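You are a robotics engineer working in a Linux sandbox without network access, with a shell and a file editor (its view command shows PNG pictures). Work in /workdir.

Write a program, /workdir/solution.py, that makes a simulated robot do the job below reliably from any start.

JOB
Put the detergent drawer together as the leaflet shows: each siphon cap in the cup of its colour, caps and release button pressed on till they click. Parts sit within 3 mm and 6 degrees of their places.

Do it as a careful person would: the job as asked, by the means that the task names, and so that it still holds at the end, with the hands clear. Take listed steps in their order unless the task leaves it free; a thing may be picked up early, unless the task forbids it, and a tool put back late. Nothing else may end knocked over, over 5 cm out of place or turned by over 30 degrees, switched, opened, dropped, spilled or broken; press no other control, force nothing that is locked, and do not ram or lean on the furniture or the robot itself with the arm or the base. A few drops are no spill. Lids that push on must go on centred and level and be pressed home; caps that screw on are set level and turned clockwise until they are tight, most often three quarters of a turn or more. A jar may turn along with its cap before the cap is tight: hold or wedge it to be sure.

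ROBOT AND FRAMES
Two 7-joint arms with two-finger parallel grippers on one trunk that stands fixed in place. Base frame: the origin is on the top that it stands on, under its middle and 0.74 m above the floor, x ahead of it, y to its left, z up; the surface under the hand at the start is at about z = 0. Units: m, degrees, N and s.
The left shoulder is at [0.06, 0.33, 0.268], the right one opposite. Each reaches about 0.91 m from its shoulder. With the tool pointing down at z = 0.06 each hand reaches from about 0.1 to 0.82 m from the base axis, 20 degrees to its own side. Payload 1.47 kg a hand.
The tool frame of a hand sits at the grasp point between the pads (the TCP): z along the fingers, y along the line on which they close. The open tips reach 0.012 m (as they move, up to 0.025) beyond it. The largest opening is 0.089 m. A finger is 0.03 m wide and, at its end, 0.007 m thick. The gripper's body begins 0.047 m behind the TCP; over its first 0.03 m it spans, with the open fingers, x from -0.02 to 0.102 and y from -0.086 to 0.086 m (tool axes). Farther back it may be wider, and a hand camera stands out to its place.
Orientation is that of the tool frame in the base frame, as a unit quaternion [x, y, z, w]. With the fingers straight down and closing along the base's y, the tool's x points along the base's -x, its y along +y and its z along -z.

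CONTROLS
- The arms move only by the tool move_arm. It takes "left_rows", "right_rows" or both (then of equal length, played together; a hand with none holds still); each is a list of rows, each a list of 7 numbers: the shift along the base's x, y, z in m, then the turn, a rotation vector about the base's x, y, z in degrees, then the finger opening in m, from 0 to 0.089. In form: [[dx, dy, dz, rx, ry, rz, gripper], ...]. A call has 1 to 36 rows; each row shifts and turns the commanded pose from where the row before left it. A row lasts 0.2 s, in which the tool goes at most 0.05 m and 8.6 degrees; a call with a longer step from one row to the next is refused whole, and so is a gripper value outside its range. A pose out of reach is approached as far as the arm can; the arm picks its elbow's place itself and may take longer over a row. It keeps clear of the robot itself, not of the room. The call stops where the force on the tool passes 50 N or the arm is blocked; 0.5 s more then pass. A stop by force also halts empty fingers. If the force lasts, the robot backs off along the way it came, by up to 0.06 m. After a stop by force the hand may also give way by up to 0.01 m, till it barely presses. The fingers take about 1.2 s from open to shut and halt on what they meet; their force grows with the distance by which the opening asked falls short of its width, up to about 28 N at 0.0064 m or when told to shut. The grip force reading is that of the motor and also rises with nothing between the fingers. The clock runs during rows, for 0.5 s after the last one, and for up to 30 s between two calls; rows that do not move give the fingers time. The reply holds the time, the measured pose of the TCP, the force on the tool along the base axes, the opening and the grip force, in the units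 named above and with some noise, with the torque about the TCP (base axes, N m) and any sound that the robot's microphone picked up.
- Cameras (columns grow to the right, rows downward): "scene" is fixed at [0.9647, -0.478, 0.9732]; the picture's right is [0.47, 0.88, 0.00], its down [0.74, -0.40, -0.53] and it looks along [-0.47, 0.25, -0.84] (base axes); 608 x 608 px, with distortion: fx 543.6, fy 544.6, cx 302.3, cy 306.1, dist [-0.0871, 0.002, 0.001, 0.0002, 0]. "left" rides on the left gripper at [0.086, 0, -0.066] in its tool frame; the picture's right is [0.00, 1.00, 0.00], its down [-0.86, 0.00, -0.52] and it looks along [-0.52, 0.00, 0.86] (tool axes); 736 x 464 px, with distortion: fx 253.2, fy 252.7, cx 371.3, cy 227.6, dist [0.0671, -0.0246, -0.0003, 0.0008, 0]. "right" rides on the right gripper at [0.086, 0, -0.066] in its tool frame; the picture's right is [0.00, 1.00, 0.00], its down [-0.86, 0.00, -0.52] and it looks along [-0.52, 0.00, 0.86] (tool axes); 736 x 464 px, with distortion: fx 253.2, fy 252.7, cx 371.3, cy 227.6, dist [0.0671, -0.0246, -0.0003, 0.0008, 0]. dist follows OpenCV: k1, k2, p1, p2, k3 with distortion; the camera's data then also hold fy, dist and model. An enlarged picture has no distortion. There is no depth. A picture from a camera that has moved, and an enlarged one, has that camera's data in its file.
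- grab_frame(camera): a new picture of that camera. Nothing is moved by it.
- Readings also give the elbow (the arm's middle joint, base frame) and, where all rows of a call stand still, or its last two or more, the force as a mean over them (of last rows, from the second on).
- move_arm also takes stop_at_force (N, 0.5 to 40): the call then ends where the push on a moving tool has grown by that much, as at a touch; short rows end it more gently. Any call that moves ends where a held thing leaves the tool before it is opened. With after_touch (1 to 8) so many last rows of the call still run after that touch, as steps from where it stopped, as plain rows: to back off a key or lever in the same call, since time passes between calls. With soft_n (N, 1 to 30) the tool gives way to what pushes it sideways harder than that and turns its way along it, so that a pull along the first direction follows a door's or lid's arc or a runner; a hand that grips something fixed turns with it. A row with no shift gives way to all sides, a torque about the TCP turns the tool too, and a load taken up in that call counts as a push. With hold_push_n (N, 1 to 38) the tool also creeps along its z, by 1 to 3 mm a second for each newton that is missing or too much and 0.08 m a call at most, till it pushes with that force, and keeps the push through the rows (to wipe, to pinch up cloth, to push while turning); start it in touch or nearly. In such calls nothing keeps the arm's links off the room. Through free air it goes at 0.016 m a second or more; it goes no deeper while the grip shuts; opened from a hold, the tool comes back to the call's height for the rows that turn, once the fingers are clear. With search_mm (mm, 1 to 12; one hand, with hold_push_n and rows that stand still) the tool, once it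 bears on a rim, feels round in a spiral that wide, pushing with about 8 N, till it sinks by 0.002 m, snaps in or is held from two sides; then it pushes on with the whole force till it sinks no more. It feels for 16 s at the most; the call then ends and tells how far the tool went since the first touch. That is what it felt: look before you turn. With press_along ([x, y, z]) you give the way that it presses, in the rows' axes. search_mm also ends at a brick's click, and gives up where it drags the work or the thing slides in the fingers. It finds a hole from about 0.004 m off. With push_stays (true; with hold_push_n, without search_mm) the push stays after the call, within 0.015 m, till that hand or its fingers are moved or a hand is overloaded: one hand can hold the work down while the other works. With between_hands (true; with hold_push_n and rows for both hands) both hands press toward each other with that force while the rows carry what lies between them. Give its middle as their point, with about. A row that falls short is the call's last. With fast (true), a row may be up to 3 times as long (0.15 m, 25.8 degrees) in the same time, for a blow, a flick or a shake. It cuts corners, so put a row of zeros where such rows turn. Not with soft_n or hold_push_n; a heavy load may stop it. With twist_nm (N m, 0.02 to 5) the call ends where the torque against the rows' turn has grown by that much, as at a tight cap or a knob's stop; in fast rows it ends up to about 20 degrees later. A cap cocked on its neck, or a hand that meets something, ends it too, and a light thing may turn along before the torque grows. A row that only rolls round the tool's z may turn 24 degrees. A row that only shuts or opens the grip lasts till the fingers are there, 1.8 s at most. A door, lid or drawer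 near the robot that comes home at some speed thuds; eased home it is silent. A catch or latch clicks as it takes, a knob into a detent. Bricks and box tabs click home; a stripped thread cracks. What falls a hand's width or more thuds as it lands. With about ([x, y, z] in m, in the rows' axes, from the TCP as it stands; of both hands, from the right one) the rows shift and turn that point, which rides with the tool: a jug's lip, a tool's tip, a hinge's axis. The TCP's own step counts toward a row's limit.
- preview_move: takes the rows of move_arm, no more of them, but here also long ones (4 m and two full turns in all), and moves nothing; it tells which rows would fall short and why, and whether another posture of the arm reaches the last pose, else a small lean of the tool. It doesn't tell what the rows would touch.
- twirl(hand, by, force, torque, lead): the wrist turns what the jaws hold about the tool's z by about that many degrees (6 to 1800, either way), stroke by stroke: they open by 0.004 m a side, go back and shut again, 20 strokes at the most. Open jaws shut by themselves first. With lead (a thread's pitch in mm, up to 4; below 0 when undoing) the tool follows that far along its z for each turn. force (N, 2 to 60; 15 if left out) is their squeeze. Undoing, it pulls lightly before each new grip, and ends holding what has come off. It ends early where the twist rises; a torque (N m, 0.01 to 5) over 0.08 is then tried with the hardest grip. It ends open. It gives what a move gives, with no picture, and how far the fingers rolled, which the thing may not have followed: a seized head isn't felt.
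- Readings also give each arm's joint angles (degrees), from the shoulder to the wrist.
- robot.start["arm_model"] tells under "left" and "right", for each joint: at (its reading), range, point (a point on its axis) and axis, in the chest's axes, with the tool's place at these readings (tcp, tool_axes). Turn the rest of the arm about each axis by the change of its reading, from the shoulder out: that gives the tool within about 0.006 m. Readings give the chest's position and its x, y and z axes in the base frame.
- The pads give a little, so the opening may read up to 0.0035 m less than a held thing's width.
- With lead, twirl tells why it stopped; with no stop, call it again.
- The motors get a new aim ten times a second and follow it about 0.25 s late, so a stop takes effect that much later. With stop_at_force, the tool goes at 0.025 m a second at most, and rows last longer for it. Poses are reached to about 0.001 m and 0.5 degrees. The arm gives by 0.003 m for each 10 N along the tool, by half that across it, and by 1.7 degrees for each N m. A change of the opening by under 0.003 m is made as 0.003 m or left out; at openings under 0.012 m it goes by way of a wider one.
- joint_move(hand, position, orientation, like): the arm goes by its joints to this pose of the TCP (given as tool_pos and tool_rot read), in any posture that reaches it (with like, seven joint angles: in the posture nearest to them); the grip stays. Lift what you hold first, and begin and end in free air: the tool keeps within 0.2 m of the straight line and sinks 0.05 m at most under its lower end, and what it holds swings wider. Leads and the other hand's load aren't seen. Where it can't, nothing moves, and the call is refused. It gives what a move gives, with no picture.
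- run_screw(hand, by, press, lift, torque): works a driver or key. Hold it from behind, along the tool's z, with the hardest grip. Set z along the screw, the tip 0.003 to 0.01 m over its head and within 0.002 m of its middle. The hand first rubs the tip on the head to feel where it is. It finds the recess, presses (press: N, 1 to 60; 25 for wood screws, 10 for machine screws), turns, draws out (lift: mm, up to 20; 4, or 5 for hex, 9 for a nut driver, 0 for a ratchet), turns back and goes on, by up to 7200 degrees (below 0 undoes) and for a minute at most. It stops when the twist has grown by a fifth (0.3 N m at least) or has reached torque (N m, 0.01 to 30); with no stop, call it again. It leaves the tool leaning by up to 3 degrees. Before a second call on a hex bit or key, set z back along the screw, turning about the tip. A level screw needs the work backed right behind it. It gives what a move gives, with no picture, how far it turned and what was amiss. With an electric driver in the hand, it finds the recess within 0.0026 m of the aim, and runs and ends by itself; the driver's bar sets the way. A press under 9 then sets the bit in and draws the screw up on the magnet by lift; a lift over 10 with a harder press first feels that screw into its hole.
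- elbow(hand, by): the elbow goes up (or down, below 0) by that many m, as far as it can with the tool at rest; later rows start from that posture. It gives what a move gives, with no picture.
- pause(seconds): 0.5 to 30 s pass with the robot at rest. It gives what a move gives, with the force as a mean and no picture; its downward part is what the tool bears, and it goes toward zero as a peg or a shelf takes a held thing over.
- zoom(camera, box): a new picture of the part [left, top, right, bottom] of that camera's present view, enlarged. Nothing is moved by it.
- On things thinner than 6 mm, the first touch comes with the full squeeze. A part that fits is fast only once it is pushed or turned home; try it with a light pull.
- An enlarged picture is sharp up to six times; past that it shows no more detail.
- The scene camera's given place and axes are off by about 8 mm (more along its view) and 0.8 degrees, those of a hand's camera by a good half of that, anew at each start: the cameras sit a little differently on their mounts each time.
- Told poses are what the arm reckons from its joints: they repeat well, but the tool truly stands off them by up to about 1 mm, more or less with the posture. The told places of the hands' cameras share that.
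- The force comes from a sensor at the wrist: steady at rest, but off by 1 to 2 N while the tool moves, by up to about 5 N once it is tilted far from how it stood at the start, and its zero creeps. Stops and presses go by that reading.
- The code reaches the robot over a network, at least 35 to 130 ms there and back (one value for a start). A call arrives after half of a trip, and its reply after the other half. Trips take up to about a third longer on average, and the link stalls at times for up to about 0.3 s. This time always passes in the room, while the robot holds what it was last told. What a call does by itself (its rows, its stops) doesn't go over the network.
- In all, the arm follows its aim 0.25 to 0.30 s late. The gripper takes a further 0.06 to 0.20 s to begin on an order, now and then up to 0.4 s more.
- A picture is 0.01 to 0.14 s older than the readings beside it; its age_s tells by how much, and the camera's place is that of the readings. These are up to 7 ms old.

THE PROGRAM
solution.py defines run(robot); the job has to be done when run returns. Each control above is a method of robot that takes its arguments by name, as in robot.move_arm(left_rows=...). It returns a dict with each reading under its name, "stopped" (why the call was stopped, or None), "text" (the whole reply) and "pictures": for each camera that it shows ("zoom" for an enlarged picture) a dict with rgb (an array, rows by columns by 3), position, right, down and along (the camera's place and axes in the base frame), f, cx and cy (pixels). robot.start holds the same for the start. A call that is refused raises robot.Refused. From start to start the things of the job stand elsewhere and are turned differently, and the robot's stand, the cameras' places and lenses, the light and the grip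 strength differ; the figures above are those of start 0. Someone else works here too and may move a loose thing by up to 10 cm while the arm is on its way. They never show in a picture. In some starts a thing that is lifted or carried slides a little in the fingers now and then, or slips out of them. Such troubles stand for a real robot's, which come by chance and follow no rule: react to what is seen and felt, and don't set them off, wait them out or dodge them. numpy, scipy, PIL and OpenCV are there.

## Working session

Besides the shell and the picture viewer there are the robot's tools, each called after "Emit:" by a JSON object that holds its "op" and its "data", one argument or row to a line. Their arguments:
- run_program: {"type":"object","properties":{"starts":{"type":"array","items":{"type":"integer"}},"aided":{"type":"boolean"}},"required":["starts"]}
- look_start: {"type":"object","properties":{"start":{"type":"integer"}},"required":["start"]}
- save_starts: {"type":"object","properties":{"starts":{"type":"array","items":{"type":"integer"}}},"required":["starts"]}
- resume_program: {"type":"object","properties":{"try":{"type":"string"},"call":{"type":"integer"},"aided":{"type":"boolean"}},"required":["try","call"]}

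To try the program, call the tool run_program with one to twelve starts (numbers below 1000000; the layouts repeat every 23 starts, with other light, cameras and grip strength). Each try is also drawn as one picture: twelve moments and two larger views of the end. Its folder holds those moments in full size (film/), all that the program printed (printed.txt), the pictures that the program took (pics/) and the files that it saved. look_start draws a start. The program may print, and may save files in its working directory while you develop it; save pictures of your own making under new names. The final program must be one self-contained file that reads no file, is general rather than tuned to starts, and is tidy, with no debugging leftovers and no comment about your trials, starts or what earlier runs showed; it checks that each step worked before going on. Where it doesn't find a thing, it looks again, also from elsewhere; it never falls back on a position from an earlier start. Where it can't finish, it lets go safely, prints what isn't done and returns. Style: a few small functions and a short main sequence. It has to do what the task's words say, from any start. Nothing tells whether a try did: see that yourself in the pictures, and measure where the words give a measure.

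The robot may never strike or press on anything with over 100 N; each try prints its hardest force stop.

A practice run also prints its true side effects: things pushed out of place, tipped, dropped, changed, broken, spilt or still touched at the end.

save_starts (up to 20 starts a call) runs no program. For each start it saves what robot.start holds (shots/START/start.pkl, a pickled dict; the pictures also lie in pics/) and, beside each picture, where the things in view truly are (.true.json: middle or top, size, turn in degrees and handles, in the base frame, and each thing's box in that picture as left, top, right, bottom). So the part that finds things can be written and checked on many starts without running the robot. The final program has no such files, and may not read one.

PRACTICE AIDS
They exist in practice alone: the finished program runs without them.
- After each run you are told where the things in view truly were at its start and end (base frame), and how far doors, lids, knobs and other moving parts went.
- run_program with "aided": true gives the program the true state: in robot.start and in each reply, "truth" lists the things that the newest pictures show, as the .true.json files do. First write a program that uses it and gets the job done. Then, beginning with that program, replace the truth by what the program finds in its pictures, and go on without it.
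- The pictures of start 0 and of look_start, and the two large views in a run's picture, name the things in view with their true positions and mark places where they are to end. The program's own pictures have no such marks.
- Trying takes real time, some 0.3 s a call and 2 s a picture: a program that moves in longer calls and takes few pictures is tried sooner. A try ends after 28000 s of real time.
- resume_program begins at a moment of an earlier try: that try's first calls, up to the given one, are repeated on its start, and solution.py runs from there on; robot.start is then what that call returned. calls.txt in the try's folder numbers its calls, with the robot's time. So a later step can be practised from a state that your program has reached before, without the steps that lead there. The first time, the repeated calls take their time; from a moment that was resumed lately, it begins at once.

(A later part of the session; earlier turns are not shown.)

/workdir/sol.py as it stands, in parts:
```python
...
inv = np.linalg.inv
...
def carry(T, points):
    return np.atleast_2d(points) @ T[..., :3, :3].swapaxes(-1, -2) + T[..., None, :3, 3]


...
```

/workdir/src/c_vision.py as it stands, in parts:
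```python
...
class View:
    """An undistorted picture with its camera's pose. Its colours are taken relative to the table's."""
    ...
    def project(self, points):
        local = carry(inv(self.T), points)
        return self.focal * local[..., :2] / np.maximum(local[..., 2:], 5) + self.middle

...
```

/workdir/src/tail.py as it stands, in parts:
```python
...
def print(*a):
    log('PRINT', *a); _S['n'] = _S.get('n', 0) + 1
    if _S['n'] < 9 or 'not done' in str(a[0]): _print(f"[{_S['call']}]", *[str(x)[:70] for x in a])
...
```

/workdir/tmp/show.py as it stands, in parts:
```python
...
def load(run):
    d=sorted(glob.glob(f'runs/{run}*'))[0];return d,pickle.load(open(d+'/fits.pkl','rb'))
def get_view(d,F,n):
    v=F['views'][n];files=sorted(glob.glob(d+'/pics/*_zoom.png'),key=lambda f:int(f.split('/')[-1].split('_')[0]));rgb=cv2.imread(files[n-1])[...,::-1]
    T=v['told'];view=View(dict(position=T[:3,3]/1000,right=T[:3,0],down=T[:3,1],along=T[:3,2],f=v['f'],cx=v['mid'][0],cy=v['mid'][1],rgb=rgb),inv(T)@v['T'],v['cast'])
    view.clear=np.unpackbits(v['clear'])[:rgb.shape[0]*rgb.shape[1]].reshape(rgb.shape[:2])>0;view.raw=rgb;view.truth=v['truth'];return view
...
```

Emit:
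{"op": "run_program", "data": {
  "starts": [345,346,347,348,349,350,351,352,353,354,355,356],
  "aided": true
}}

```text
start 345: the program ran to its end; ended at 686 s after 449 calls; force stops 0; side effects: none; picture: runs/053_start345/film.png
truly, at the start (base frame, m): detergent drawer middle [0.374, -0.256, 0.023], turned -160.0 degrees; drawer divider middle [0.076, -0.129, 0.036], turned 101.0 degrees; liquid flap middle [0.119, -0.121, 0.035], turned -169.0 degrees; softener cup middle [0.229, -0.048, 0.016], turned -107.0 degrees; bleach cup middle [0.269, 0.113, 0.016], turned -151.0 degrees; cup cover middle [0.686, -0.34, 0.009], turned 152.0 degrees; drawer front middle [0.659, -0.594, 0.029], turned 128.0 degrees; blue siphon cap middle [0.637, -0.44, 0.008], turned 111.0 degrees; green siphon cap middle [0.226, -0.346, 0.008], turned -61.0 degrees; release button middle [0.459, -0.484, 0.009], turned -163.0 degrees; leaflet middle [0.249, -0.566, 0.133], turned 139.0 degrees
truly, at the end (base frame, m): detergent drawer middle [0.381, -0.253, 0.023], turned -161.0 degrees; drawer divider middle [0.378, -0.254, 0.032], turned 19.0 degrees; liquid flap middle [0.331, -0.239, 0.031], turned -161.0 degrees; softener cup middle [0.433, -0.266, 0.02], turned -161.0 degrees; bleach cup middle [0.365, -0.289, 0.02], turned -161.0 degrees; cup cover middle [0.405, -0.276, 0.045], turned -161.0 degrees; drawer front middle [0.485, -0.217, 0.03], turned -161.0 degrees; blue siphon cap middle [0.456, -0.259, 0.03], turned 18.0 degrees; green siphon cap middle [0.352, -0.293, 0.03], turned 52.0 degrees; release button middle [0.316, -0.308, 0.039], turned -125.0 degrees; leaflet middle [0.249, -0.566, 0.133], turned 139.0 degrees; slotted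 block middle [0.097, -0.125, 0.01], turned 101.0 degrees
clock 684.6 calls 449 pics 159 cpu 139 wall 2083

start 346: the program ran to its end; ended at 634 s after 392 calls; force stops 0; side effects: none; picture: runs/053_start346/film.png
truly, at the start (base frame, m): detergent drawer middle [0.332, 0.354, 0.023], turned 135.0 degrees; drawer divider middle [0.25, 0.097, 0.036], turned -133.0 degrees; liquid flap middle [0.218, 0.127, 0.035], turned -43.0 degrees; softener cup middle [0.276, -0.012, 0.016], turned 54.0 degrees; bleach cup middle [0.407, 0.178, 0.016], turned -135.0 degrees; cup cover middle [0.467, 0.538, 0.009], turned 42.0 degrees; drawer front middle [0.539, 0.44, 0.029], turned -46.0 degrees; blue siphon cap middle [0.292, 0.221, 0.008], turned 167.0 degrees; green siphon cap middle [0.032, 0.16, 0.008], turned 82.0 degrees; release button middle [0.438, 0.234, 0.009], turned -33.0 degrees; slotted block middle [0.234, 0.112, 0.01], turned -133.0 degrees; leaflet middle [0.633, 0.183, 0.133], turned -132.0 degrees
truly, at the end (base frame, m): detergent drawer middle [0.333, 0.355, 0.023], turned 134.0 degrees; drawer divider middle [0.331, 0.358, 0.032], turned -46.0 degrees; liquid flap middle [0.324, 0.408, 0.031], turned -46.0 degrees; softener cup middle [0.343, 0.303, 0.02], turned 133.0 degrees; bleach cup middle [0.293, 0.355, 0.02], turned 134.0 degrees; cup cover middle [0.321, 0.324, 0.045], turned 134.0 degrees; drawer front middle [0.409, 0.276, 0.03], turned 134.0 degrees; blue siphon cap middle [0.359, 0.285, 0.03], turned -57.0 degrees; green siphon cap middle [0.284, 0.364, 0.03], turned -87.0 degrees; release button middle [0.255, 0.391, 0.039], turned 161.0 degrees; leaflet middle [0.633, 0.183, 0.133], turned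 -132.0 degrees; slotted block middle [0.233, 0.113, 0.01], turned -133.0 degrees
clock 632.7 calls 392 pics 142 cpu 158 wall 1859

start 347: the program ran to its end; ended at 630 s after 396 calls; force stops 0; side effects: none; picture: runs/053_start347/film.png
truly, at the start (base frame, m): detergent drawer middle [0.333, -0.172, 0.023], turned -54.0 degrees; drawer divider middle [0.435, -0.386, 0.036], turned -50.0 degrees; liquid flap middle [0.401, -0.414, 0.035], turned 40.0 degrees; softener cup middle [0.351, -0.506, 0.016], turned -62.0 degrees; bleach cup middle [0.287, -0.317, 0.016], turned -87.0 degrees; cup cover middle [0.104, -0.187, 0.009], turned 72.0 degrees; drawer front middle [0.185, 0.098, 0.029], turned -90.0 degrees; blue siphon cap middle [0.182, -0.331, 0.008], turned -9.0 degrees; green siphon cap middle [0.491, -0.308, 0.008], turned -89.0 degrees; release button middle [0.184, -0.061, 0.009], turned 72.0 degrees; leaflet middle [0.534, -0.026, 0.133], turned -53.0 degrees; slotted block middle [0.418, -0.4, 0.01], turned -50.0 degrees
truly, at the end (base frame, m): detergent drawer middle [0.338, -0.168, 0.023], turned -53.0 degrees; drawer divider middle [0.34, -0.171, 0.032], turned -53.0 degrees; liquid flap middle [0.34, -0.22, 0.031], turned 127.0 degrees; softener cup middle [0.335, -0.115, 0.02], turned -53.0 degrees; bleach cup middle [0.378, -0.173, 0.02], turned -54.0 degrees; cup cover middle [0.353, -0.139, 0.045], turned -53.0 degrees; drawer front middle [0.273, -0.079, 0.03], turned -53.0 degrees; blue siphon cap middle [0.321, -0.096, 0.03], turned 119.0 degrees; green siphon cap middle [0.386, -0.183, 0.03], turned 100.0 degrees; release button middle [0.41, -0.213, 0.039], turned -65.0 degrees; leaflet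 middle [0.534, -0.026, 0.133], turned -53.0 degrees; slotted block middle [0.418, -0.4, 0.01], turned -50.0 degrees
[54] divider: it has slipped out of the fingers
clock 629.7 calls 396 pics 139 cpu 145 wall 1842

start 348: the program ran to its end; ended at 641 s after 410 calls; force stops 0; side effects: none; picture: runs/053_start348/film.png
truly, at the start (base frame, m): detergent drawer middle [0.286, 0.342, 0.023], turned -102.0 degrees; drawer divider middle [0.163, -0.067, 0.036], turned -172.0 degrees; liquid flap middle [0.157, -0.023, 0.035], turned -82.0 degrees; softener cup middle [0.055, 0.177, 0.016], turned 107.0 degrees; bleach cup middle [0.344, 0.12, 0.016], turned -141.0 degrees; cup cover middle [0.39, 0.493, 0.009], turned -47.0 degrees; drawer front middle [0.574, 0.352, 0.029], turned -55.0 degrees; blue siphon cap middle [0.494, 0.383, 0.008], turned -13.0 degrees; green siphon cap middle [0.146, 0.124, 0.008], turned -178.0 degrees; release button middle [0.52, 0.449, 0.009], turned -49.0 degrees; leaflet middle [0.6, 0.158, 0.133], turned -138.0 degrees; slotted block middle [0.16, -0.045, 0.01], turned -172.0 degrees
truly, at the end (base frame, m): detergent drawer middle [0.289, 0.341, 0.023], turned -101.0 degrees; drawer divider middle [0.288, 0.338, 0.032], turned -101.0 degrees; liquid flap middle [0.251, 0.304, 0.031], turned -101.0 degrees; softener cup middle [0.326, 0.38, 0.02], turned -100.0 degrees; bleach cup middle [0.312, 0.309, 0.02], turned -101.0 degrees; cup cover middle [0.32, 0.35, 0.045], turned -101.0 degrees; drawer front middle [0.31, 0.449, 0.03], turned -101.0 degrees; blue siphon cap middle [0.33, 0.403, 0.03], turned 152.0 degrees; green siphon cap middle [0.31, 0.296, 0.03], turned 136.0 degrees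; release button middle [0.304, 0.257, 0.039], turned 88.0 degrees; cordless toothbrush middle [-0.451, -0.568, 0.143], turned -135.0 degrees; leaflet middle [0.6, 0.158, 0.133], turned -138.0 degrees
[180] blue cap: it is not where it was
clock 639.9 calls 410 pics 146 cpu 141 wall 1893

start 349: the program ran to its end; ended at 756 s after 452 calls; force stops 0; side effects: none; picture: runs/053_start349/film.png
truly, at the start (base frame, m): detergent drawer middle [0.269, -0.5, 0.023], turned -11.0 degrees; drawer divider middle [0.654, -0.412, 0.036], turned -34.0 degrees; liquid flap middle [0.629, -0.449, 0.035], turned 56.0 degrees; softener cup middle [0.441, -0.671, 0.016], turned 180.0 degrees; bleach cup middle [0.56, -0.77, 0.016], turned 77.0 degrees; cup cover middle [0.151, -0.226, 0.009], turned -42.0 degrees; drawer front middle [0.001, -0.135, 0.029], turned -61.0 degrees; blue siphon cap middle [0.403, -0.335, 0.008], turned 76.0 degrees; green siphon cap middle [0.518, -0.373, 0.008], turned -73.0 degrees; release button middle [0.202, -0.122, 0.009], turned 136.0 degrees; leaflet middle [0.433, -0.068, 0.133], turned -58.0 degrees; slotted block middle [0.642, -0.431, 0.01], turned -34.0 degrees
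truly, at the end (base frame, m): detergent drawer middle [0.277, -0.503, 0.023], turned -12.0 degrees; drawer divider middle [0.28, -0.504, 0.032], turned -12.0 degrees; liquid flap middle [0.313, -0.541, 0.031], turned -12.0 degrees; softener cup middle [0.239, -0.464, 0.02], turned -12.0 degrees; bleach cup middle [0.31, -0.48, 0.02], turned -13.0 degrees; cup cover middle [0.268, -0.47, 0.045], turned -12.0 degrees; drawer front middle [0.169, -0.479, 0.03], turned -12.0 degrees; blue siphon cap middle [0.216, -0.459, 0.03], turned 21.0 degrees; green siphon cap middle [0.322, -0.483, 0.03], turned 23.0 degrees; release button middle [0.361, -0.489, 0.039], turned 124.0 degrees
[303] cover: the cover is not where it was
clock 755.0 calls 452 pics 148 cpu 176 wall 2232

start 350: the program ran to its end; ended at 578 s after 260 calls; force stops 0; side effects: none; picture: runs/053_start350/film.png
truly, at the start (base frame, m): detergent drawer middle [0.323, -0.374, 0.023], turned -121.0 degrees; drawer divider middle [0.619, -0.425, 0.036], turned -50.0 degrees; liquid flap middle [0.586, -0.453, 0.035], turned 40.0 degrees; softener cup middle [0.346, -0.627, 0.016], turned -52.0 degrees; bleach cup middle [0.493, -0.605, 0.016], turned -120.0 degrees; cup cover middle [0.357, -0.15, 0.009], turned -59.0 degrees; drawer front middle [0.14, -0.09, 0.029], turned -159.0 degrees; blue siphon cap middle [0.151, -0.23, 0.008], turned 11.0 degrees; green siphon cap middle [0.493, -0.7, 0.008], turned 34.0 degrees; release button middle [0.221, -0.283, 0.009], turned -60.0 degrees; leaflet middle [0.564, -0.071, 0.133], turned -45.0 degrees; slotted block middle [0.603, -0.439, 0.01], turned -50.0 degrees
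truly, at the end (base frame, m): detergent drawer middle [0.323, -0.376, 0.023], turned -122.0 degrees; drawer divider middle [0.321, -0.379, 0.032], turned 58.0 degrees; liquid flap middle [0.275, -0.397, 0.031], turned 58.0 degrees; softener cup middle [0.372, -0.354, 0.02], turned -122.0 degrees; bleach cup middle [0.334, -0.415, 0.02], turned -122.0 degrees; cup cover middle [0.357, -0.15, 0.009], turned -59.0 degrees; drawer front middle [0.14, -0.09, 0.029], turned -159.0 degrees; blue siphon cap middle [0.061, 0.021, 0.008], turned -121.0 degrees; green siphon cap middle [0.493, -0.7, 0.008], turned 34.0 degrees; release button middle [0.221, -0.283, 0.009], turned -60.0 degrees
[102] blue cup: it has slipped out of the fingers
[115] blue cup: it is not where it was
[223] blue cap: it has slipped out of the fingers
[259] blue cap: it is out of reach
[260] blue cap: it is out of reach
[260] blue cap: it is out of reach
[260] blue cap: it is out of reach
[260] blue cap: it is out of reach
[260] the blue cap could not be fitted; not done: blue cap, green cap, cover, button, front
clock 578.1 calls 260 pics 100 cpu 757 wall 2234

start 351: the program ran to its end; ended at 727 s after 441 calls; force stops 0; side effects: none; picture: runs/053_start351/film.png
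truly, at the start (base frame, m): detergent drawer middle [0.251, 0.232, 0.023], turned -1.0 degrees; drawer divider middle [0.257, 0.039, 0.036], turned -103.0 degrees; liquid flap middle [0.214, 0.049, 0.035], turned -13.0 degrees; softener cup middle [0.122, -0.026, 0.016], turned 117.0 degrees; bleach cup middle [0.198, -0.188, 0.016], turned 34.0 degrees; cup cover middle [0.229, 0.516, 0.009], turned 99.0 degrees; drawer front middle [0.382, 0.574, 0.029], turned -59.0 degrees; blue siphon cap middle [0.314, 0.374, 0.008], turned 157.0 degrees; green siphon cap middle [0.334, 0.089, 0.008], turned -42.0 degrees; release button middle [0.082, 0.614, 0.009], turned 150.0 degrees; leaflet middle [0.563, 0.285, 0.133], turned -77.0 degrees; slotted block middle [0.236, 0.044, 0.01], turned -103.0 degrees
truly, at the end (base frame, m): detergent drawer middle [0.258, 0.231, 0.023], turned 0.0 degrees; drawer divider middle [0.262, 0.231, 0.032], turned -180.0 degrees; liquid flap middle [0.302, 0.202, 0.031], turned 0.0 degrees; softener cup middle [0.213, 0.26, 0.02], turned 0.0 degrees; bleach cup middle [0.285, 0.261, 0.02], turned 0.0 degrees; cup cover middle [0.243, 0.261, 0.045], turned 0.0 degrees; drawer front middle [0.148, 0.231, 0.03], turned 0.0 degrees; blue siphon cap middle [0.189, 0.26, 0.03], turned -103.0 degrees; green siphon cap middle [0.298, 0.261, 0.03], turned -120.0 degrees; release button middle [0.337, 0.262, 0.039], turned -100.0 degrees; slotted block middle [0.235, 0.044, 0.01], turned -103.0 degrees; leaflet middle [0.563, 0.285, 0.133], turned -77.0 degrees
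[242] green cap: it is not where it was
[342] button: it has slipped out of the fingers
clock 727.0 calls 441 pics 146 cpu 153 wall 2184

start 352: the program ran to its end; ended at 660 s after 428 calls; force stops 0; side effects: none; picture: runs/053_start352/film.png
truly, at the start (base frame, m): detergent drawer middle [0.274, 0.41, 0.023], turned 22.0 degrees; drawer divider middle [0.249, 0.085, 0.036], turned -107.0 degrees; liquid flap middle [0.207, 0.097, 0.035], turned -17.0 degrees; bleach cup middle [0.377, 0.303, 0.016], turned 132.0 degrees; cup cover middle [0.51, 0.346, 0.009], turned 53.0 degrees; drawer front middle [0.523, 0.518, 0.029], turned 94.0 degrees; blue siphon cap middle [0.407, 0.188, 0.008], turned 113.0 degrees; green siphon cap middle [0.191, 0.207, 0.008], turned 101.0 degrees; release button middle [0.43, 0.391, 0.009], turned -149.0 degrees; leaflet middle [0.549, 0.098, 0.133], turned -136.0 degrees; slotted block middle [0.228, 0.091, 0.01], turned -107.0 degrees
truly, at the end (base frame, m): detergent drawer middle [0.278, 0.411, 0.023], turned 23.0 degrees; drawer divider middle [0.281, 0.412, 0.032], turned 23.0 degrees; liquid flap middle [0.33, 0.4, 0.031], turned 22.0 degrees; softener cup middle [0.225, 0.421, 0.02], turned 23.0 degrees; bleach cup middle [0.292, 0.448, 0.02], turned 22.0 degrees; cup cover middle [0.254, 0.432, 0.045], turned 23.0 degrees; drawer front middle [0.176, 0.368, 0.03], turned 23.0 degrees; blue siphon cap middle [0.203, 0.412, 0.03], turned 79.0 degrees; green siphon cap middle [0.304, 0.453, 0.03], turned 22.0 degrees; release button middle [0.339, 0.47, 0.039], turned 63.0 degrees; slotted block middle [0.227, 0.092, 0.01], turned -107.0 degrees; cordless toothbrush middle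 [-0.38, -0.497, 0.143], turned -135.0 degrees; leaflet middle [0.549, 0.098, 0.133], turned -136.0 degrees; cordless flosser middle [-0.444, -0.56, 0.141], turned -135.0 degrees
[288] cover: it is not where it was
[300] cover: it has slipped out of the fingers
clock 659.7 calls 428 pics 147 cpu 150 wall 1952

start 353: the program ran to its end; ended at 795 s after 470 calls; force stops 0; side effects: none; picture: runs/053_start353/film.png
truly, at the start (base frame, m): detergent drawer middle [0.225, -0.474, 0.023], turned -53.0 degrees; drawer divider middle [0.492, -0.487, 0.036], turned -53.0 degrees; liquid flap middle [0.457, -0.514, 0.035], turned 37.0 degrees; softener cup middle [0.377, -0.603, 0.016], turned 12.0 degrees; bleach cup middle [0.489, -0.692, 0.016], turned 107.0 degrees; cup cover middle [0.284, -0.274, 0.009], turned -124.0 degrees; drawer front middle [0.151, -0.159, 0.029], turned 118.0 degrees; blue siphon cap middle [0.447, -0.306, 0.008], turned 32.0 degrees; green siphon cap middle [0.404, -0.374, 0.008], turned 111.0 degrees; release button middle [0.375, -0.309, 0.009], turned -155.0 degrees; leaflet middle [0.54, -0.117, 0.133], turned -52.0 degrees; slotted block middle [0.474, -0.501, 0.01], turned -53.0 degrees
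truly, at the end (base frame, m): detergent drawer middle [0.228, -0.477, 0.023], turned -53.0 degrees; drawer divider middle [0.23, -0.48, 0.032], turned 127.0 degrees; liquid flap middle [0.231, -0.53, 0.031], turned -53.0 degrees; softener cup middle [0.225, -0.424, 0.02], turned -53.0 degrees; bleach cup middle [0.267, -0.481, 0.02], turned -53.0 degrees; cup cover middle [0.243, -0.448, 0.045], turned -53.0 degrees; drawer front middle [0.161, -0.389, 0.03], turned -53.0 degrees; blue siphon cap middle [0.21, -0.405, 0.03], turned -175.0 degrees; green siphon cap middle [0.275, -0.492, 0.03], turned 21.0 degrees; release button middle [0.3, -0.522, 0.039], turned -83.0 degrees; slotted block middle [0.474, -0.501, 0.01], turned -53.0 degrees; leaflet middle [0.54, -0.117, 0.133], turned -52.0 degrees
[63] divider: it has slipped out of the fingers
[104] blue cup: it has slipped out of the fingers
[182] blue cap: it has slipped out of the fingers
clock 795.4 calls 470 pics 157 cpu 199 wall 2376

start 354: the program ran to its end; ended at 658 s after 421 calls; force stops 0; side effects: none; picture: runs/053_start354/film.png
truly, at the start (base frame, m): detergent drawer middle [0.332, -0.294, 0.023], turned -43.0 degrees; drawer divider middle [0.637, -0.346, 0.036], turned -45.0 degrees; liquid flap middle [0.606, -0.377, 0.035], turned 45.0 degrees; softener cup middle [0.481, -0.438, 0.016], turned -12.0 degrees; bleach cup middle [0.258, -0.417, 0.016], turned -69.0 degrees; cup cover middle [0.132, -0.193, 0.009], turned -35.0 degrees; drawer front middle [0.155, 0.048, 0.029], turned 53.0 degrees; blue siphon cap middle [0.459, -0.247, 0.008], turned -135.0 degrees; green siphon cap middle [0.342, -0.603, 0.008], turned 89.0 degrees; release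 button middle [0.201, -0.055, 0.009], turned 42.0 degrees; leaflet middle [0.489, -0.019, 0.133], turned -47.0 degrees; slotted block middle [0.621, -0.361, 0.01], turned -45.0 degrees
truly, at the end (base frame, m): detergent drawer middle [0.339, -0.293, 0.023], turned -43.0 degrees; drawer divider middle [0.341, -0.296, 0.032], turned -43.0 degrees; liquid flap middle [0.35, -0.345, 0.031], turned 137.0 degrees; softener cup middle [0.327, -0.241, 0.02], turned -43.0 degrees; bleach cup middle [0.379, -0.291, 0.02], turned -44.0 degrees; cup cover middle [0.349, -0.263, 0.045], turned -43.0 degrees; drawer front middle [0.259, -0.218, 0.03], turned -43.0 degrees; blue siphon cap middle [0.309, -0.225, 0.03], turned -100.0 degrees; green siphon cap middle [0.388, -0.3, 0.03], turned 18.0 degrees; release button middle [0.418, -0.326, 0.039], turned -79.0 degrees; leaflet middle [0.489, -0.019, 0.133], turned -47.0 degrees; slotted block middle [0.621, -0.361, 0.01], turned -45.0 degrees
[116] green cup: it is not where it was
clock 657.5 calls 421 pics 150 cpu 145 wall 2009

start 355: the program ran to its end; ended at 869 s after 533 calls; force stops 0; side effects: none; picture: runs/053_start355/film.png
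truly, at the start (base frame, m): detergent drawer middle [0.361, -0.361, 0.023], turned 138.0 degrees; drawer divider middle [0.554, -0.51, 0.036], turned -44.0 degrees; liquid flap middle [0.523, -0.542, 0.035], turned 46.0 degrees; softener cup middle [0.23, -0.446, 0.016], turned -73.0 degrees; bleach cup middle [0.555, -0.668, 0.016], turned -127.0 degrees; cup cover middle [0.188, -0.15, 0.009], turned 48.0 degrees; drawer front middle [0.052, -0.07, 0.029], turned -44.0 degrees; blue siphon cap middle [0.507, -0.39, 0.008], turned 50.0 degrees; green siphon cap middle [0.291, -0.535, 0.008], turned -38.0 degrees; release button middle [0.333, -0.163, 0.009], turned -163.0 degrees; leaflet middle [0.549, -0.142, 0.133], turned -35.0 degrees; slotted block middle [0.538, -0.526, 0.01], turned -44.0 degrees
truly, at the end (base frame, m): detergent drawer middle [0.367, -0.361, 0.023], turned 140.0 degrees; drawer divider middle [0.364, -0.359, 0.032], turned -40.0 degrees; liquid flap middle [0.353, -0.311, 0.031], turned 140.0 degrees; softener cup middle [0.383, -0.413, 0.02], turned 140.0 degrees; bleach cup middle [0.327, -0.366, 0.02], turned 140.0 degrees; cup cover middle [0.359, -0.393, 0.045], turned 140.0 degrees; drawer front middle [0.451, -0.432, 0.03], turned 140.0 degrees; blue siphon cap middle [0.401, -0.428, 0.03], turned -28.0 degrees; green siphon cap middle [0.317, -0.357, 0.03], turned -123.0 degrees; release button middle [0.287, -0.334, 0.039], turned 125.0 degrees; slotted block middle [0.538, -0.526, 0.01], turned -44.0 degrees; leaflet middle [0.549, -0.142, 0.133], turned -35.0 degrees
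clock 868.3 calls 533 pics 178 cpu 185 wall 2710

start 356: the program ran to its end; ended at 662 s after 405 calls; force stops 0; side effects: none; picture: runs/053_start356/film.png
truly, at the start (base frame, m): detergent drawer middle [0.327, -0.242, 0.023], turned 43.0 degrees; drawer divider middle [0.613, -0.423, 0.036], turned -16.0 degrees; liquid flap middle [0.601, -0.465, 0.035], turned 74.0 degrees; softener cup middle [0.428, -0.376, 0.016], turned -7.0 degrees; bleach cup middle [0.304, -0.566, 0.016], turned 17.0 degrees; cup cover middle [0.075, -0.149, 0.009], turned -138.0 degrees; drawer front middle [0.218, -0.096, 0.029], turned -126.0 degrees; blue siphon cap middle [0.322, -0.094, 0.008], turned 127.0 degrees; green siphon cap middle [0.61, -0.611, 0.008], turned -94.0 degrees; release button middle [0.168, -0.346, 0.009], turned 32.0 degrees; leaflet middle [0.551, -0.07, 0.133], turned -51.0 degrees; slotted block middle [0.607, -0.444, 0.01], turned -16.0 degrees
truly, at the end (base frame, m): detergent drawer middle [0.331, -0.24, 0.023], turned 42.0 degrees; drawer divider middle [0.334, -0.238, 0.032], turned 43.0 degrees; liquid flap middle [0.383, -0.233, 0.031], turned 42.0 degrees; softener cup middle [0.279, -0.249, 0.02], turned 43.0 degrees; bleach cup middle [0.332, -0.2, 0.02], turned 43.0 degrees; cup cover middle [0.301, -0.228, 0.045], turned 42.0 degrees; drawer front middle [0.25, -0.315, 0.03], turned 42.0 degrees; blue siphon cap middle [0.261, -0.265, 0.03], turned 53.0 degrees; green siphon cap middle [0.342, -0.191, 0.03], turned -35.0 degrees; release button middle [0.369, -0.164, 0.039], turned -152.0 degrees; slotted block middle [0.607, -0.444, 0.01], turned -16.0 degrees; leaflet middle [0.551, -0.07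, 0.133], turned -51.0 degrees
clock 660.8 calls 405 pics 143 cpu 154 wall 1939
```

```bash
cd /workdir; W=200 tmp/lg 053_start350 215 261 | grep -v "IDENTIFY" | cut -c1-220 | head -100; ls runs/053_start350 runs/053_start350/film
```

```text
[216 398 1148] mv r n9 d[-0.4 -0.4 -81.1] r[0.1 -0.1 -0.1] o24.0 -> p [210.4 36.5 54.] F [0. 0.3 0.4] w23.8 g0.1 
[217 398 1150] fit blue cap q0.99 e133 c[224.6 25.8 8.5] yaw-124.9 z[-0.87, 0.5, 0.0] d[0.5 0.3 -0.4] r[0. 0.1 -0.] ERR[0.6 -2.2 0.5] yaw60.0 tilt90
[218 400 1153] mv r n6 d[-0.1 0.5 -23.8] r[0.1 -0.1 -0.1] o24.0 saf=5 -> p [210. 38.3 30.5] F [-0.5 0.1 0.4] w23.8 g0.0 
[219 401 1157] mv r n1 d[0. 0. 0.] o0.0 -> p [210. 38.2 30.4] F [-0.4 0.1 0.4] w15.5 g27.6 
[220 404 1164] mv r n8 d[0. 0. 111.3] o0.0 -> p [210.2 37.5 141.4] F [-0.1 0.2 0.3] w15.5 g28.0 
[221 404 1165] fit blue cap q0.97 e83 c[225.5 26.3 118.8] yaw-179.8 z[-0.87, 0.49, 0.02] d[0.9 0. -0.9] r[0.7 1.1 0.8] ERR[0.5 -2.7 -0.2] yaw59.0 tilt90
[221 404 1165] grasp w 16.0 cost 2.1 onward 9.8 lean 45.0
[221 404 1165] SET_DOWN
[222 415 1208] joint_move r dq2.2 q[71 -12 9 134 -19 67 121] -> p [187.2 15.7 202.5] F [-0.5 0.3 -0.2] w15.5 g27.5 
[223 416 1212] joint_move r dq27.6 q[63 -15 6 137 -8 65 105] LIKE[51. -11. -1. 131. 10. 74. 77.] -> p [213.9 -9.2 199.7] F [-1.9 0.8 -0.2] w0.0 g22.5 heard: thud, thud / stopped (right hand): the held
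[223 416 1212] PRINT blue cap: it has slipped out of the fingers
[223 416 1212] RECOVER
[224 418 1216] mv r n1 d[0. 0. 0.] o8.0 -> p [214. -9.2 199.6] F [-0.2 0.1 -0.2] w7.9 g0.0 
[225 420 1220] mv r n1 d[0. 0. 0.] o89.0 -> p [214. -9.2 199.5] F [-0.2 0. -0.3] w88.8 g0.0 
[225 420 1220] RUMMAGE blue cap [214. -13.9 18.]
[225 420 1220] FACE [214. -13.9 18.] 129.9 -31.7
[226 422 1224] joint_move r dq3.1 q[61 -16 3 148 1 48 108] -> p [213.3 -11.8 148.3] F [-0.3 0.2 -0.1] w88.8 g0.1 
[227 422 1227] FACE [214. -13.9 18.] 129.9 88.3
[228 426 1236] joint_move r dq2.7 q[67 -16 -2 148 -1 48 -25] -> p [213.5 -11. 147.9] F [0. 0. -0.1] w88.8 g0.1 
[229 426 1238] FACE [214. -13.9 18.] 129.9 208.3
[230 430 1246] joint_move r dq0.2 q[67 -16 -2 148 -1 48 -115] -> p [213.1 -11.8 148.3] F [-0.1 0. 0.3] w88.8 g0.1 
[231 430 1266] UNEARTH [88, 89, 90] cpu16 blue cap q0.92 e25 c[62.2 17.9 9.9] yaw-120.1 z[0.87, -0.5, 0.01] ERR[1.2 -3.1 1.9] yaw-121.0 tilt90
[231 430 1266] LOOK_ROUND blue cap 0
[231 430 1266] FACE [214. -13.9 0.] 330 -179.9
[232 449 1300] joint_move r dq1.1 q[55 -60 -9 152 5 73 -131] -> p [213.5 -124. 310.3] F [-0.6 0.5 -0.3] w88.8 g0.0 
[233 449 1302] FACE [214. -13.9 0.] 330 0.0
[234 453 1310] joint_move r dq0.5 q[20 -60 12 150 28 81 24] -> p [213.5 -123.7 310.5] F [-0.3 -0.1 -0.1] w88.8 g0.1 
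[236 453 1315] RUMMAGE blue cap [76.6 6.8 18.]
[236 453 1315] FACE [76.6 6.8 18.] 129.9 0.1
[237 456 1320] joint_move r dq1.5 q[58 -24 12 157 34 48 46] -> p [114.3 -12.2 139.7] F [-0.3 -0.2 0.2] w88.8 g0.1 
[238 456 1322] FACE [76.6 6.8 18.] 129.9 120.1
[239 459 1327] joint_move r dq9.4 q[78 6 10 123 -2 71 -1] -> p [75.2 54.3 139.6] F [-0.1 -0.1 -0.1] w88.8 g0.2 
[240 459 1329] FACE [76.6 6.8 18.] 129.9 240.1
[241 466 1349] joint_move r dq4.5 q[72 1 6 136 12 59 38] -> p [95.4 28.6 109.3] F [0. -0.2 -0.4] w88.8 g0.1 
[242 469 1352] joint_move r dq2.3 q[50 -16 -1 156 47 60 108] -> p [147.7 -33. 133.1] F [0.2 -0.2 -0.4] w88.8 g0.1 
[243 469 1374] UNEARTH [94, 95, 96] cpu16 blue cap q0.92 e153 c[61.4 18.8 7.7] yaw-44.4 z[0.86, -0.51, -0.0] ERR[0.4 -2.2 -0.3] yaw-121.0 tilt90
[243 469 1374] PICK_UP
[243 469 1374] APPROACH
[243 469 1397] FETCH
[243 469 1397] PARK
[244 501 1444] joint_move r dq1.9 q[46 -43 3 140 41 96 115] -> p [74.2 -59.3 353.] F [-0.2 0. -0.5] w88.8 g0.1 
[245 503 1448] joint_move r dq50.0 q[96 -70 -1 129 22 111 160] LIKE[46. -71. 4. 124. 33. 132. 123.] -> p [-45.3 -234. 448.8] F [-0.1 -0.1 -0.4] w88.8 g0.1 
[246 505 1451] joint_move r dq31.0 q[43 -83 -3 116 19 149 114] LIKE[71. -84. 2. 119. 24. 139. 145.] -> p [-53.2 -361.1 445.2] F [-0.1 0.2 -0.3] w88.8 g0.1 
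[247 506 1454] joint_move r dq3.7 q[44 -98 5 109 24 168 127] -> p [-157.2 -452.2 379.8] F [-0.4 -0.1 -0.2] w88.8 g0.1 
[247 506 1454] CALIBRATE
[247 506 1454] FACE [322.9 -378.4 22.9] 170 150.0
[248 510 1461] joint_move l dq1.6 q[38 -2 14 105 -6 70 -32] -> p [387.8 -44.3 327.2] F [-0.4 -0.3 -0.1] w88.8 g0.1 
[249 513 1466] joint_move l dq1.1 q[44 39 31 82 -14 46 -151] -> p [321.6 -320. 182.] F [-0.3 -0.3 0.6] w88.8 g0.0 
[250 513 1469] fit drawer q0.80 e1741 c[317.1 -368.3 30.2] yaw-122.0 z[0.0, 0.0, 1.0] d[-5.8 10.1 7.3] r[-0.1 0.3 -0.8] ERR[-5.9 7.7 7.2] yaw-122.0 tilt0
[250 513 1469] fit drawer q0.80 e1762 c[317.1 -368.3 30.2] yaw-122.0 z[0.0, 0.0, 1.0] d[-5.8 10.1 7.3] r[-0.1 0.3 -0.7] ERR[-5.9 7.7 7.2] yaw-122.0 tilt0
[250 513 1469] fit drawer q0.80 e1757 c[317.1 -368.3 30.2] yaw-122.0 z[0.0, 0.0, 1.0] d[-5.8 10.1 7.3] r[-0.1 0.3 -0.8] ERR[-5.9 7.7 7.2] yaw-122.0 tilt0
[250 513 1469] FACE [322.9 -378.4 22.9] 170 240.0
[251 516 1475] joint_move l dq2.4 q[68 35 -3 82 14 45 -76] -> p [322.2 -320.5 182.4] F [0.1 0. 0.5] w88.8 g0.1 
[252 516 1477] fit drawer q0.84 e2010 c[318.4 -379.1 34.] yaw-121.9 z[-0.02, 0.0, 1.0] d[-4.5 -0.7 11.1] r[-0. -0.6 -0.6] ERR[-4.6 -3.1 11.] yaw-122.0 tilt0
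[252 516 1477] fit drawer q0.84 e2010 c[318.4 -379.1 34.] yaw-121.9 z[-0.02, 0.0, 1.0] d[-4.5 -0.7 11.1] r[-0. -0.6 -0.6] ERR[-4.6 -3.1 11.] yaw-122.0 tilt0
[252 516 1478] fit drawer q0.84 e2202 c[318.5 -379.2 33.9] yaw-121.9 z[-0.01, 0.0, 1.0] d[-4.4 -0.8 11.] r[0. -0.5 -0.6] ERR[-4.5 -3.2 10.9] yaw-122.0 tilt0
[252 516 1478] FACE [322.9 -378.4 22.9] 170 330.0
[253 520 1483] joint_move l dq1.3 q[71 35 -7 82 17 46 11] -> p [322.1 -320.5 181.5] F [-0.1 -0.1 0.1] w88.8 g0.1 
[254 520 1486] fit drawer q0.86 e2094 c[329.6 -377.9 34.2] yaw-122.0 z[-0.01, -0.01, 1.0] d[6.7 0.5 11.2] r[0.4 -0.5 -0.7] ERR[6.6 -1.9 11.2] yaw-122.0 tilt0
[254 520 1486] fit drawer q0.85 e2077 c[329.6 -377.9 34.2] yaw-122.0 z[-0.01, -0.01, 1.0] d[6.7 0.5 11.2] r[0.4 -0.4 -0.7] ERR[6.6 -1.9 11.2] yaw-122.0 tilt0
[254 520 1487] fit drawer q0.61 e632 c[327.4 -378.9 29.6] yaw-121.8 z[0.01, 0.0, 1.0] d[4.5 -0.5 6.7] r[-0.1 1. -0.5] ERR[4.4 -2.9 6.6] yaw-122.0 tilt0
[254 520 1487] FACE [322.9 -378.4 22.9] 170 420.0
[255 525 1493] joint_move l dq0.5 q[71 35 -6 82 16 46 102] -> p [322. -319.7 182.] F [-0.5 -0.6 0.1] w88.8 g0.1 
[256 525 1496] fit drawer q0.85 e2240 c[328.2 -367.2 30.] yaw-122.1 z[-0.0, -0.0, 1.0] d[5.3 11.2 7.1] r[0.2 0.2 -0.8] ERR[5.2 8.8 7.] yaw-122.0 tilt0
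[256 525 1496] fit drawer q0.84 e2180 c[328.2 -367.2 30.] yaw-122.1 z[-0.0, -0.0, 1.0] d[5.3 11.2 7.1] r[0.2 0.2 -0.8] ERR[5.2 8.8 7.] yaw-122.0 tilt0
[256 525 1497] fit drawer q0.84 e2200 c[328.2 -367.2 30.] yaw-122.1 z[-0.0, -0.0, 1.0] d[5.3 11.2 7.1] r[0.2 0.2 -0.8] ERR[5.2 8.8 7.] yaw-122.0 tilt0
[256 525 1497] mount [-2.0, 2.36, 12.51] [0.13, 0.86, -0.71] [321.5 -379.5 0.]
[256 525 1497] PICK_UP
[256 525 1497] APPROACH
[256 525 1518] RECOVER
[256 525 1518] PARK
[257 549 1559] joint_move l dq0.6 q[76 -2 -1 95 20 72 118] -> p [130.1 -195.4 411.8] F [-0.4 0.2 0.7] w88.8 g0.2 
[258 550 1562] joint_move l dq4.3 q[77 -38 5 108 25 100 134] -> p [-20.1 50.3 512.6] F [0.1 0. 0.4] w88.8 g0.0 
[259 553 1567] joint_move l dq1.2 q[94 -53 48 112 38 106 140] -> p [-290.9 330.1 380.1] F [-0.3 -0.3 0.3] w88.8 g0.0 
[259 553 1567] PRINT blue cap: it is out of reach
[259 553 1567] RECOVER
[259 553 1567] PICK_UP
[259 553 1567] APPROACH
[259 553 1597] FETCH
[259 553 1597] PARK
[260 578 1638] joint_move r dq4.5 q[26 -97 10 112 36 163 149] -> p [-190.3 -326.8 380.] F [-0.1 0.1 -0.3] w88.8 g0.2 
[260 578 1639] PICK_UP
[260 578 1639] APPROACH
[260 578 1673] RECOVER
[260 578 1673] PARK
[260 578 1674] PRINT blue cap: it is out of reach
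[260 578 1674] RECOVER
[260 578 1674] PICK_UP
[260 578 1674] APPROACH
[260 578 1705] FETCH
[260 578 1705] PARK
[260 578 1706] PICK_UP
[260 578 1706] APPROACH
[260 578 1733] RECOVER
[260 578 1733] PARK
[260 578 1734] PRINT blue cap: it is out of reach
[260 578 1734] RECOVER
[260 578 1734] PICK_UP
[260 578 1734] APPROACH
[260 578 1760] FETCH
runs/053_start350:
calls.txt
film
film.png
fits.pkl
log.txt
pics
printed.txt
solution.py
state_167.pkl
state_191.pkl
state_39.pkl
state_63.pkl
state_92.pkl

runs/053_start350/film:
00_0s.png
01_29s.png
02_53s.png
03_77s.png
04_105s.png
05_124s.png
06_170s.png
07_244s.png
08_304s.png
09_375s.png
10_449s.png
11_578s.png
```

```bash
cd /workdir; python3 tmp/show.py 053_start350 88,91,92,94,95,96; W=200 tmp/lg 053_start350 191 215 | grep -v "IDENTIFY\| fit \| rec " | cut -c1-200
```

```text
[191 343 1006] -> True 2.4 [-0.9 0. -1.6]
[191 343 1006] FIT_PART blue cap
[191 343 1006] PICK_UP
[191 343 1006] APPROACH
[192 350 1022] joint_move r dq2.4 q[50 -44 -19 168 1 82 27] -> p [139.6 -232.4 135.1] F [-0.1 -0.3 -0.6] w88.4 g0.0 
[192 350 1022] LOOK blue cap
[195 354 1029] mv r n9 d[-0.8 0.8 -81.5] r[-0.2 0.1 -0.1] o24.0 -> p [139. -232.2 53.] F [0. -0.5 -0.1] w23.8 g0.0 
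[197 356 1035] mv r n6 d[0.8 -0.1 -21.5] r[0.2 -0.2 -0.2] o24.0 saf=5 -> p [139.9 -231.8 31.7] F [-0.3 -0.6 -0.1] w23.8 g0.1 
[198 357 1038] mv r n1 d[0. 0. 0.] o0.0 -> p [139.7 -231.9 31.6] F [-0.3 -0.6 -0.2] w15.8 g27.8 
[199 360 1045] mv r n8 d[0. 0. 108.9] o0.0 -> p [139.4 -231.9 140.8] F [0.1 -0.5 -0.6] w15.8 g28.0 
[200 360 1047] grasp w 16.0 cost 2.3 onward 15.2 lean 30.0
[200 360 1047] SET_DOWN
[201 365 1065] joint_move r dq0.9 q[50 -4 3 139 38 55 59] -> p [214.5 33. 140.8] F [0.1 -0.5 -0.2] w15.5 g27.7 
[203 371 1079] mv r n7 d[-0.2 0.4 -97.5] r[-0.6 -0.1 0.3] o0.0 saf=8 -> p [214.2 33.2 44.1] F [-0.3 -0.1 -0.1] w15.5 g27.8 
[205 372 1083] mv r n1 d[0.3 0.6 -9.7] r[-0.2 0.5 0.2] o0.0 saf=8 -> p [214.2 34.1 33.9] F [-0.3 -0.2 0.] w15.5 g28.2 
[206 374 1087] mv r n7 d[0. 0. -6.] o0.0 saf=2 -> p [214.5 34.4 31.] F [-0.2 0. 0.1] w15.5 g28.0 stopped in row 6 (right hand): force by as much as was asked; the commanded pose now lies on the row's 
[207 375 1090] mv r n1 d[0. 0. 0.] o23.5 -> p [214.4 34.4 30.9] F [-0.1 0. -0.1] w23.8 g0.1 
[208 377 1093] mv r n7 d[0. 0. 89.1] o23.5 -> p [214.5 34.3 120.3] F [-0.3 -0.4 -0.3] w23.8 g0.0 
[209 379 1096] mv r n1 d[0. 0. 0.] o89.0 -> p [214.7 34.5 120.2] F [-0.2 -0.4 -0.4] w88.4 g0.0 
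[209 379 1096] PICK_UP
[209 379 1096] APPROACH
[210 385 1113] mv r n1 d[0. 0. 0.] o24.0 -> p [214.6 34.5 120.1] F [-0.2 -0.2 -0.2] w23.8 g0.0 
[211 391 1133] joint_move r dq8.3 q[55 -1 12 137 12 64 80] -> p [153. -12.3 113.5] F [0. 0. -0.2] w23.8 g0.0 
[212 393 1136] joint_move r dq16.8 q[60 -2 20 136 -15 76 102] LIKE[77. -3. 3. 136. -15. 76. 103.] -> p [167.6 -50.7 135.5] F [-0.5 -0.1 0.1] w23.8 g0.2 
[213 394 1139] joint_move r dq2.6 q[88 10 0 126 -40 74 140] -> p [210. 36.8 135.4] F [-0.5 0.4 0.1] w23.8 g0.0 
[213 394 1139] LOOK blue cap
```

View /workdir/tmp/v.png

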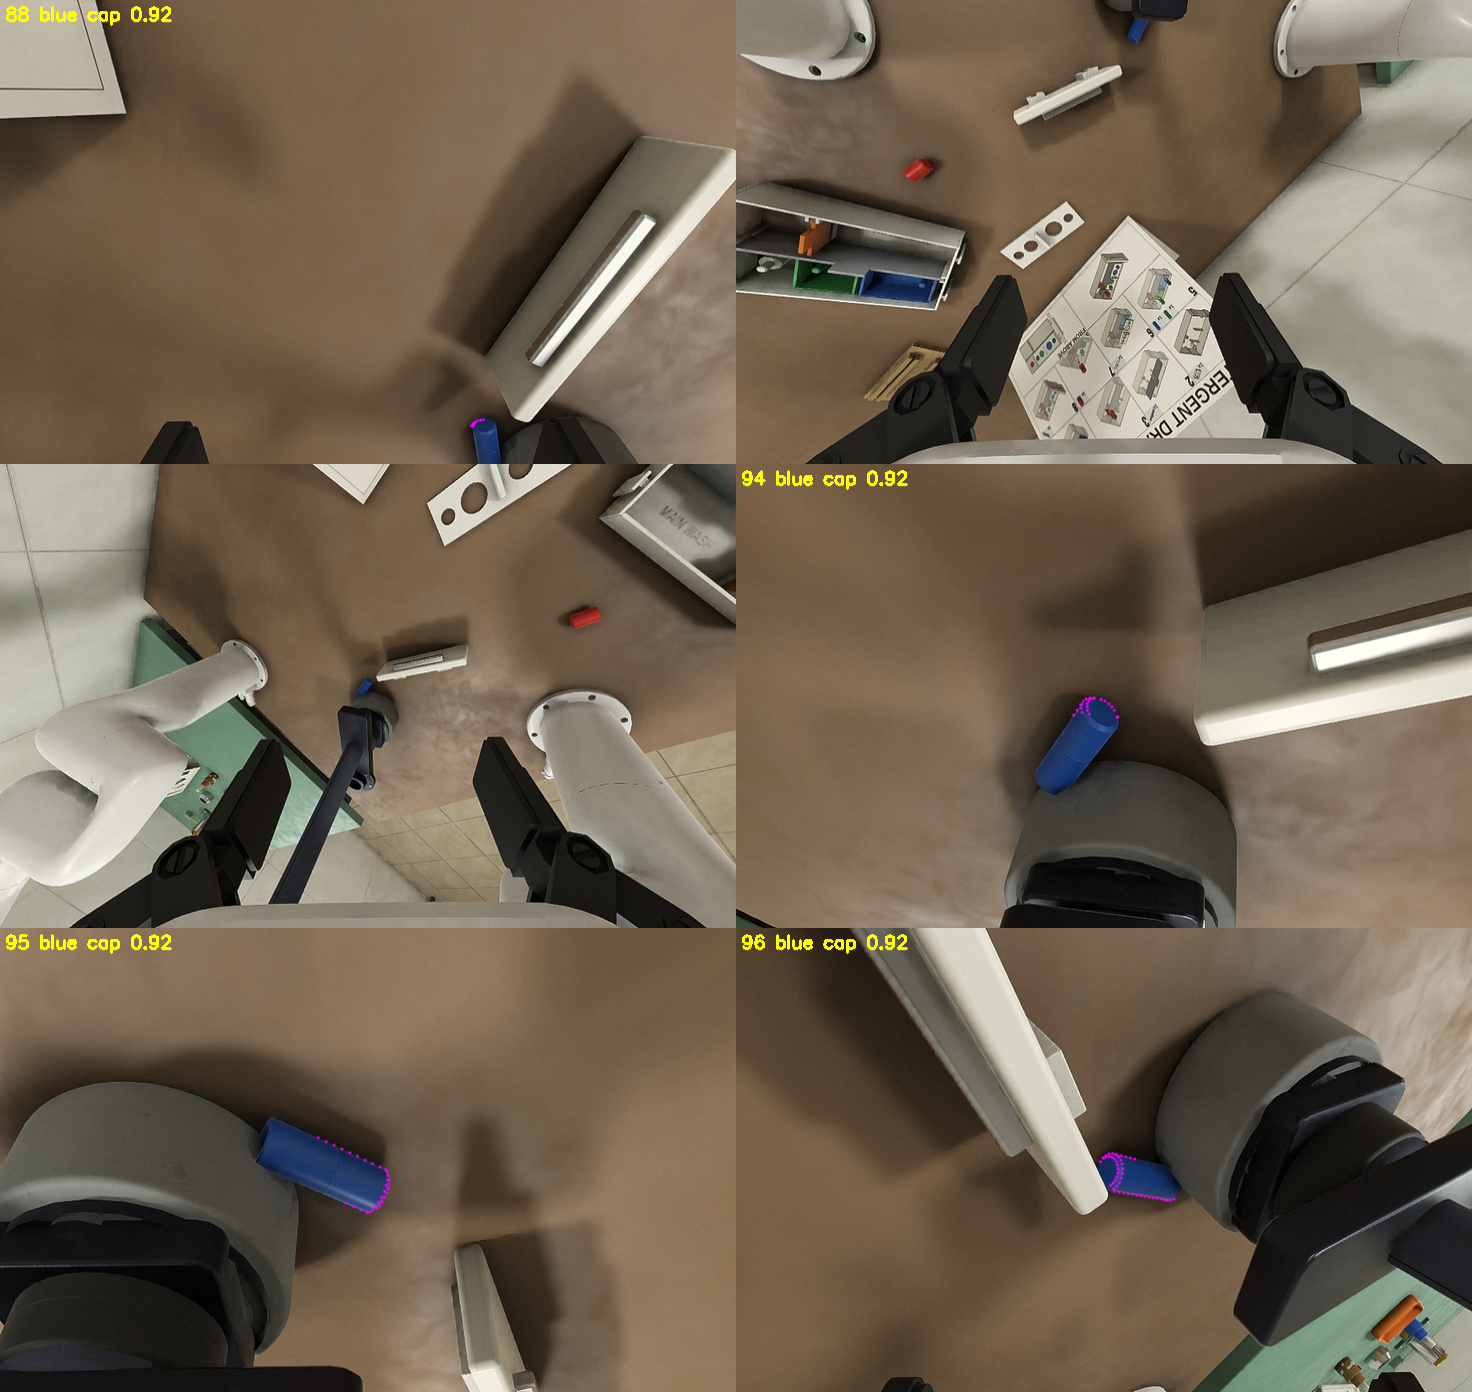

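```bash
cd /workdir; cat > tmp/mast.py <<'E'
from show import *
d,F=load('053_start350')
files=sorted(glob.glob(d+'/pics/*_zoom.png'),key=lambda f:int(f.split('/')[-1].split('_')[0]))
import json
v0=get_view(d,F,94); mount=inv(v0.told)@v0.T
def vw(n):
    j=json.load(open(files[n-1][:-4]+'.json')); j['rgb']=cv2.imread(files[n-1])[...,::-1]
    v=View(j,mount if n!=93 else np.eye(4),0); v.raw=j['rgb']; return v
def circle(r,z,c=(0,0)): a=np.linspace(0,2*np.pi,90); return np.c_[c[0]+r*np.cos(a),c[1]+r*np.sin(a),0*a+z]
def rect(x0,x1,y0,y1,z):
    P=np.array([[x0,y0,z],[x1,y0,z],[x1,y1,z],[x0,y1,z],[x0,y0,z]],float); return np.vstack([np.linspace(a,b,30) for a,b in zip(P,P[1:])])
exec(sys.argv[1])
ims=[]
for n in (94,95,96,92):
    v=vw(n); im=np.ascontiguousarray(np.uint8(255*(v.raw/255.)**.6))
    for k,S in enumerate(shapes):
        for p,z in zip(v.project(S),carry(inv(v.T),S)[:,2]):
            if z>20 and abs(p).max()<3000: cv2.circle(im,tuple(np.int32(p*8)),7,[(255,0,255),(255,255,0),(0,255,255),(0,255,0)][k%4],-1,cv2.LINE_AA,3)
    ims.append(im); print(n,v.T[:3,3])
cv2.imwrite('tmp/v.png',np.vstack([np.hstack(ims[:2]),np.hstack(ims[2:])])[...,::-1])
E
python3 tmp/mast.py "shapes=[circle(45,0),circle(45,45),rect(-85,60,-28,28,90)]"
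```

```text
94 [216.37 -22.92 176.22]
95 [ 74.86 154.43 171.37]
96 [ 176.81 -136.84  154.83]
92 [ 299.83 -147.99  372.59]
```

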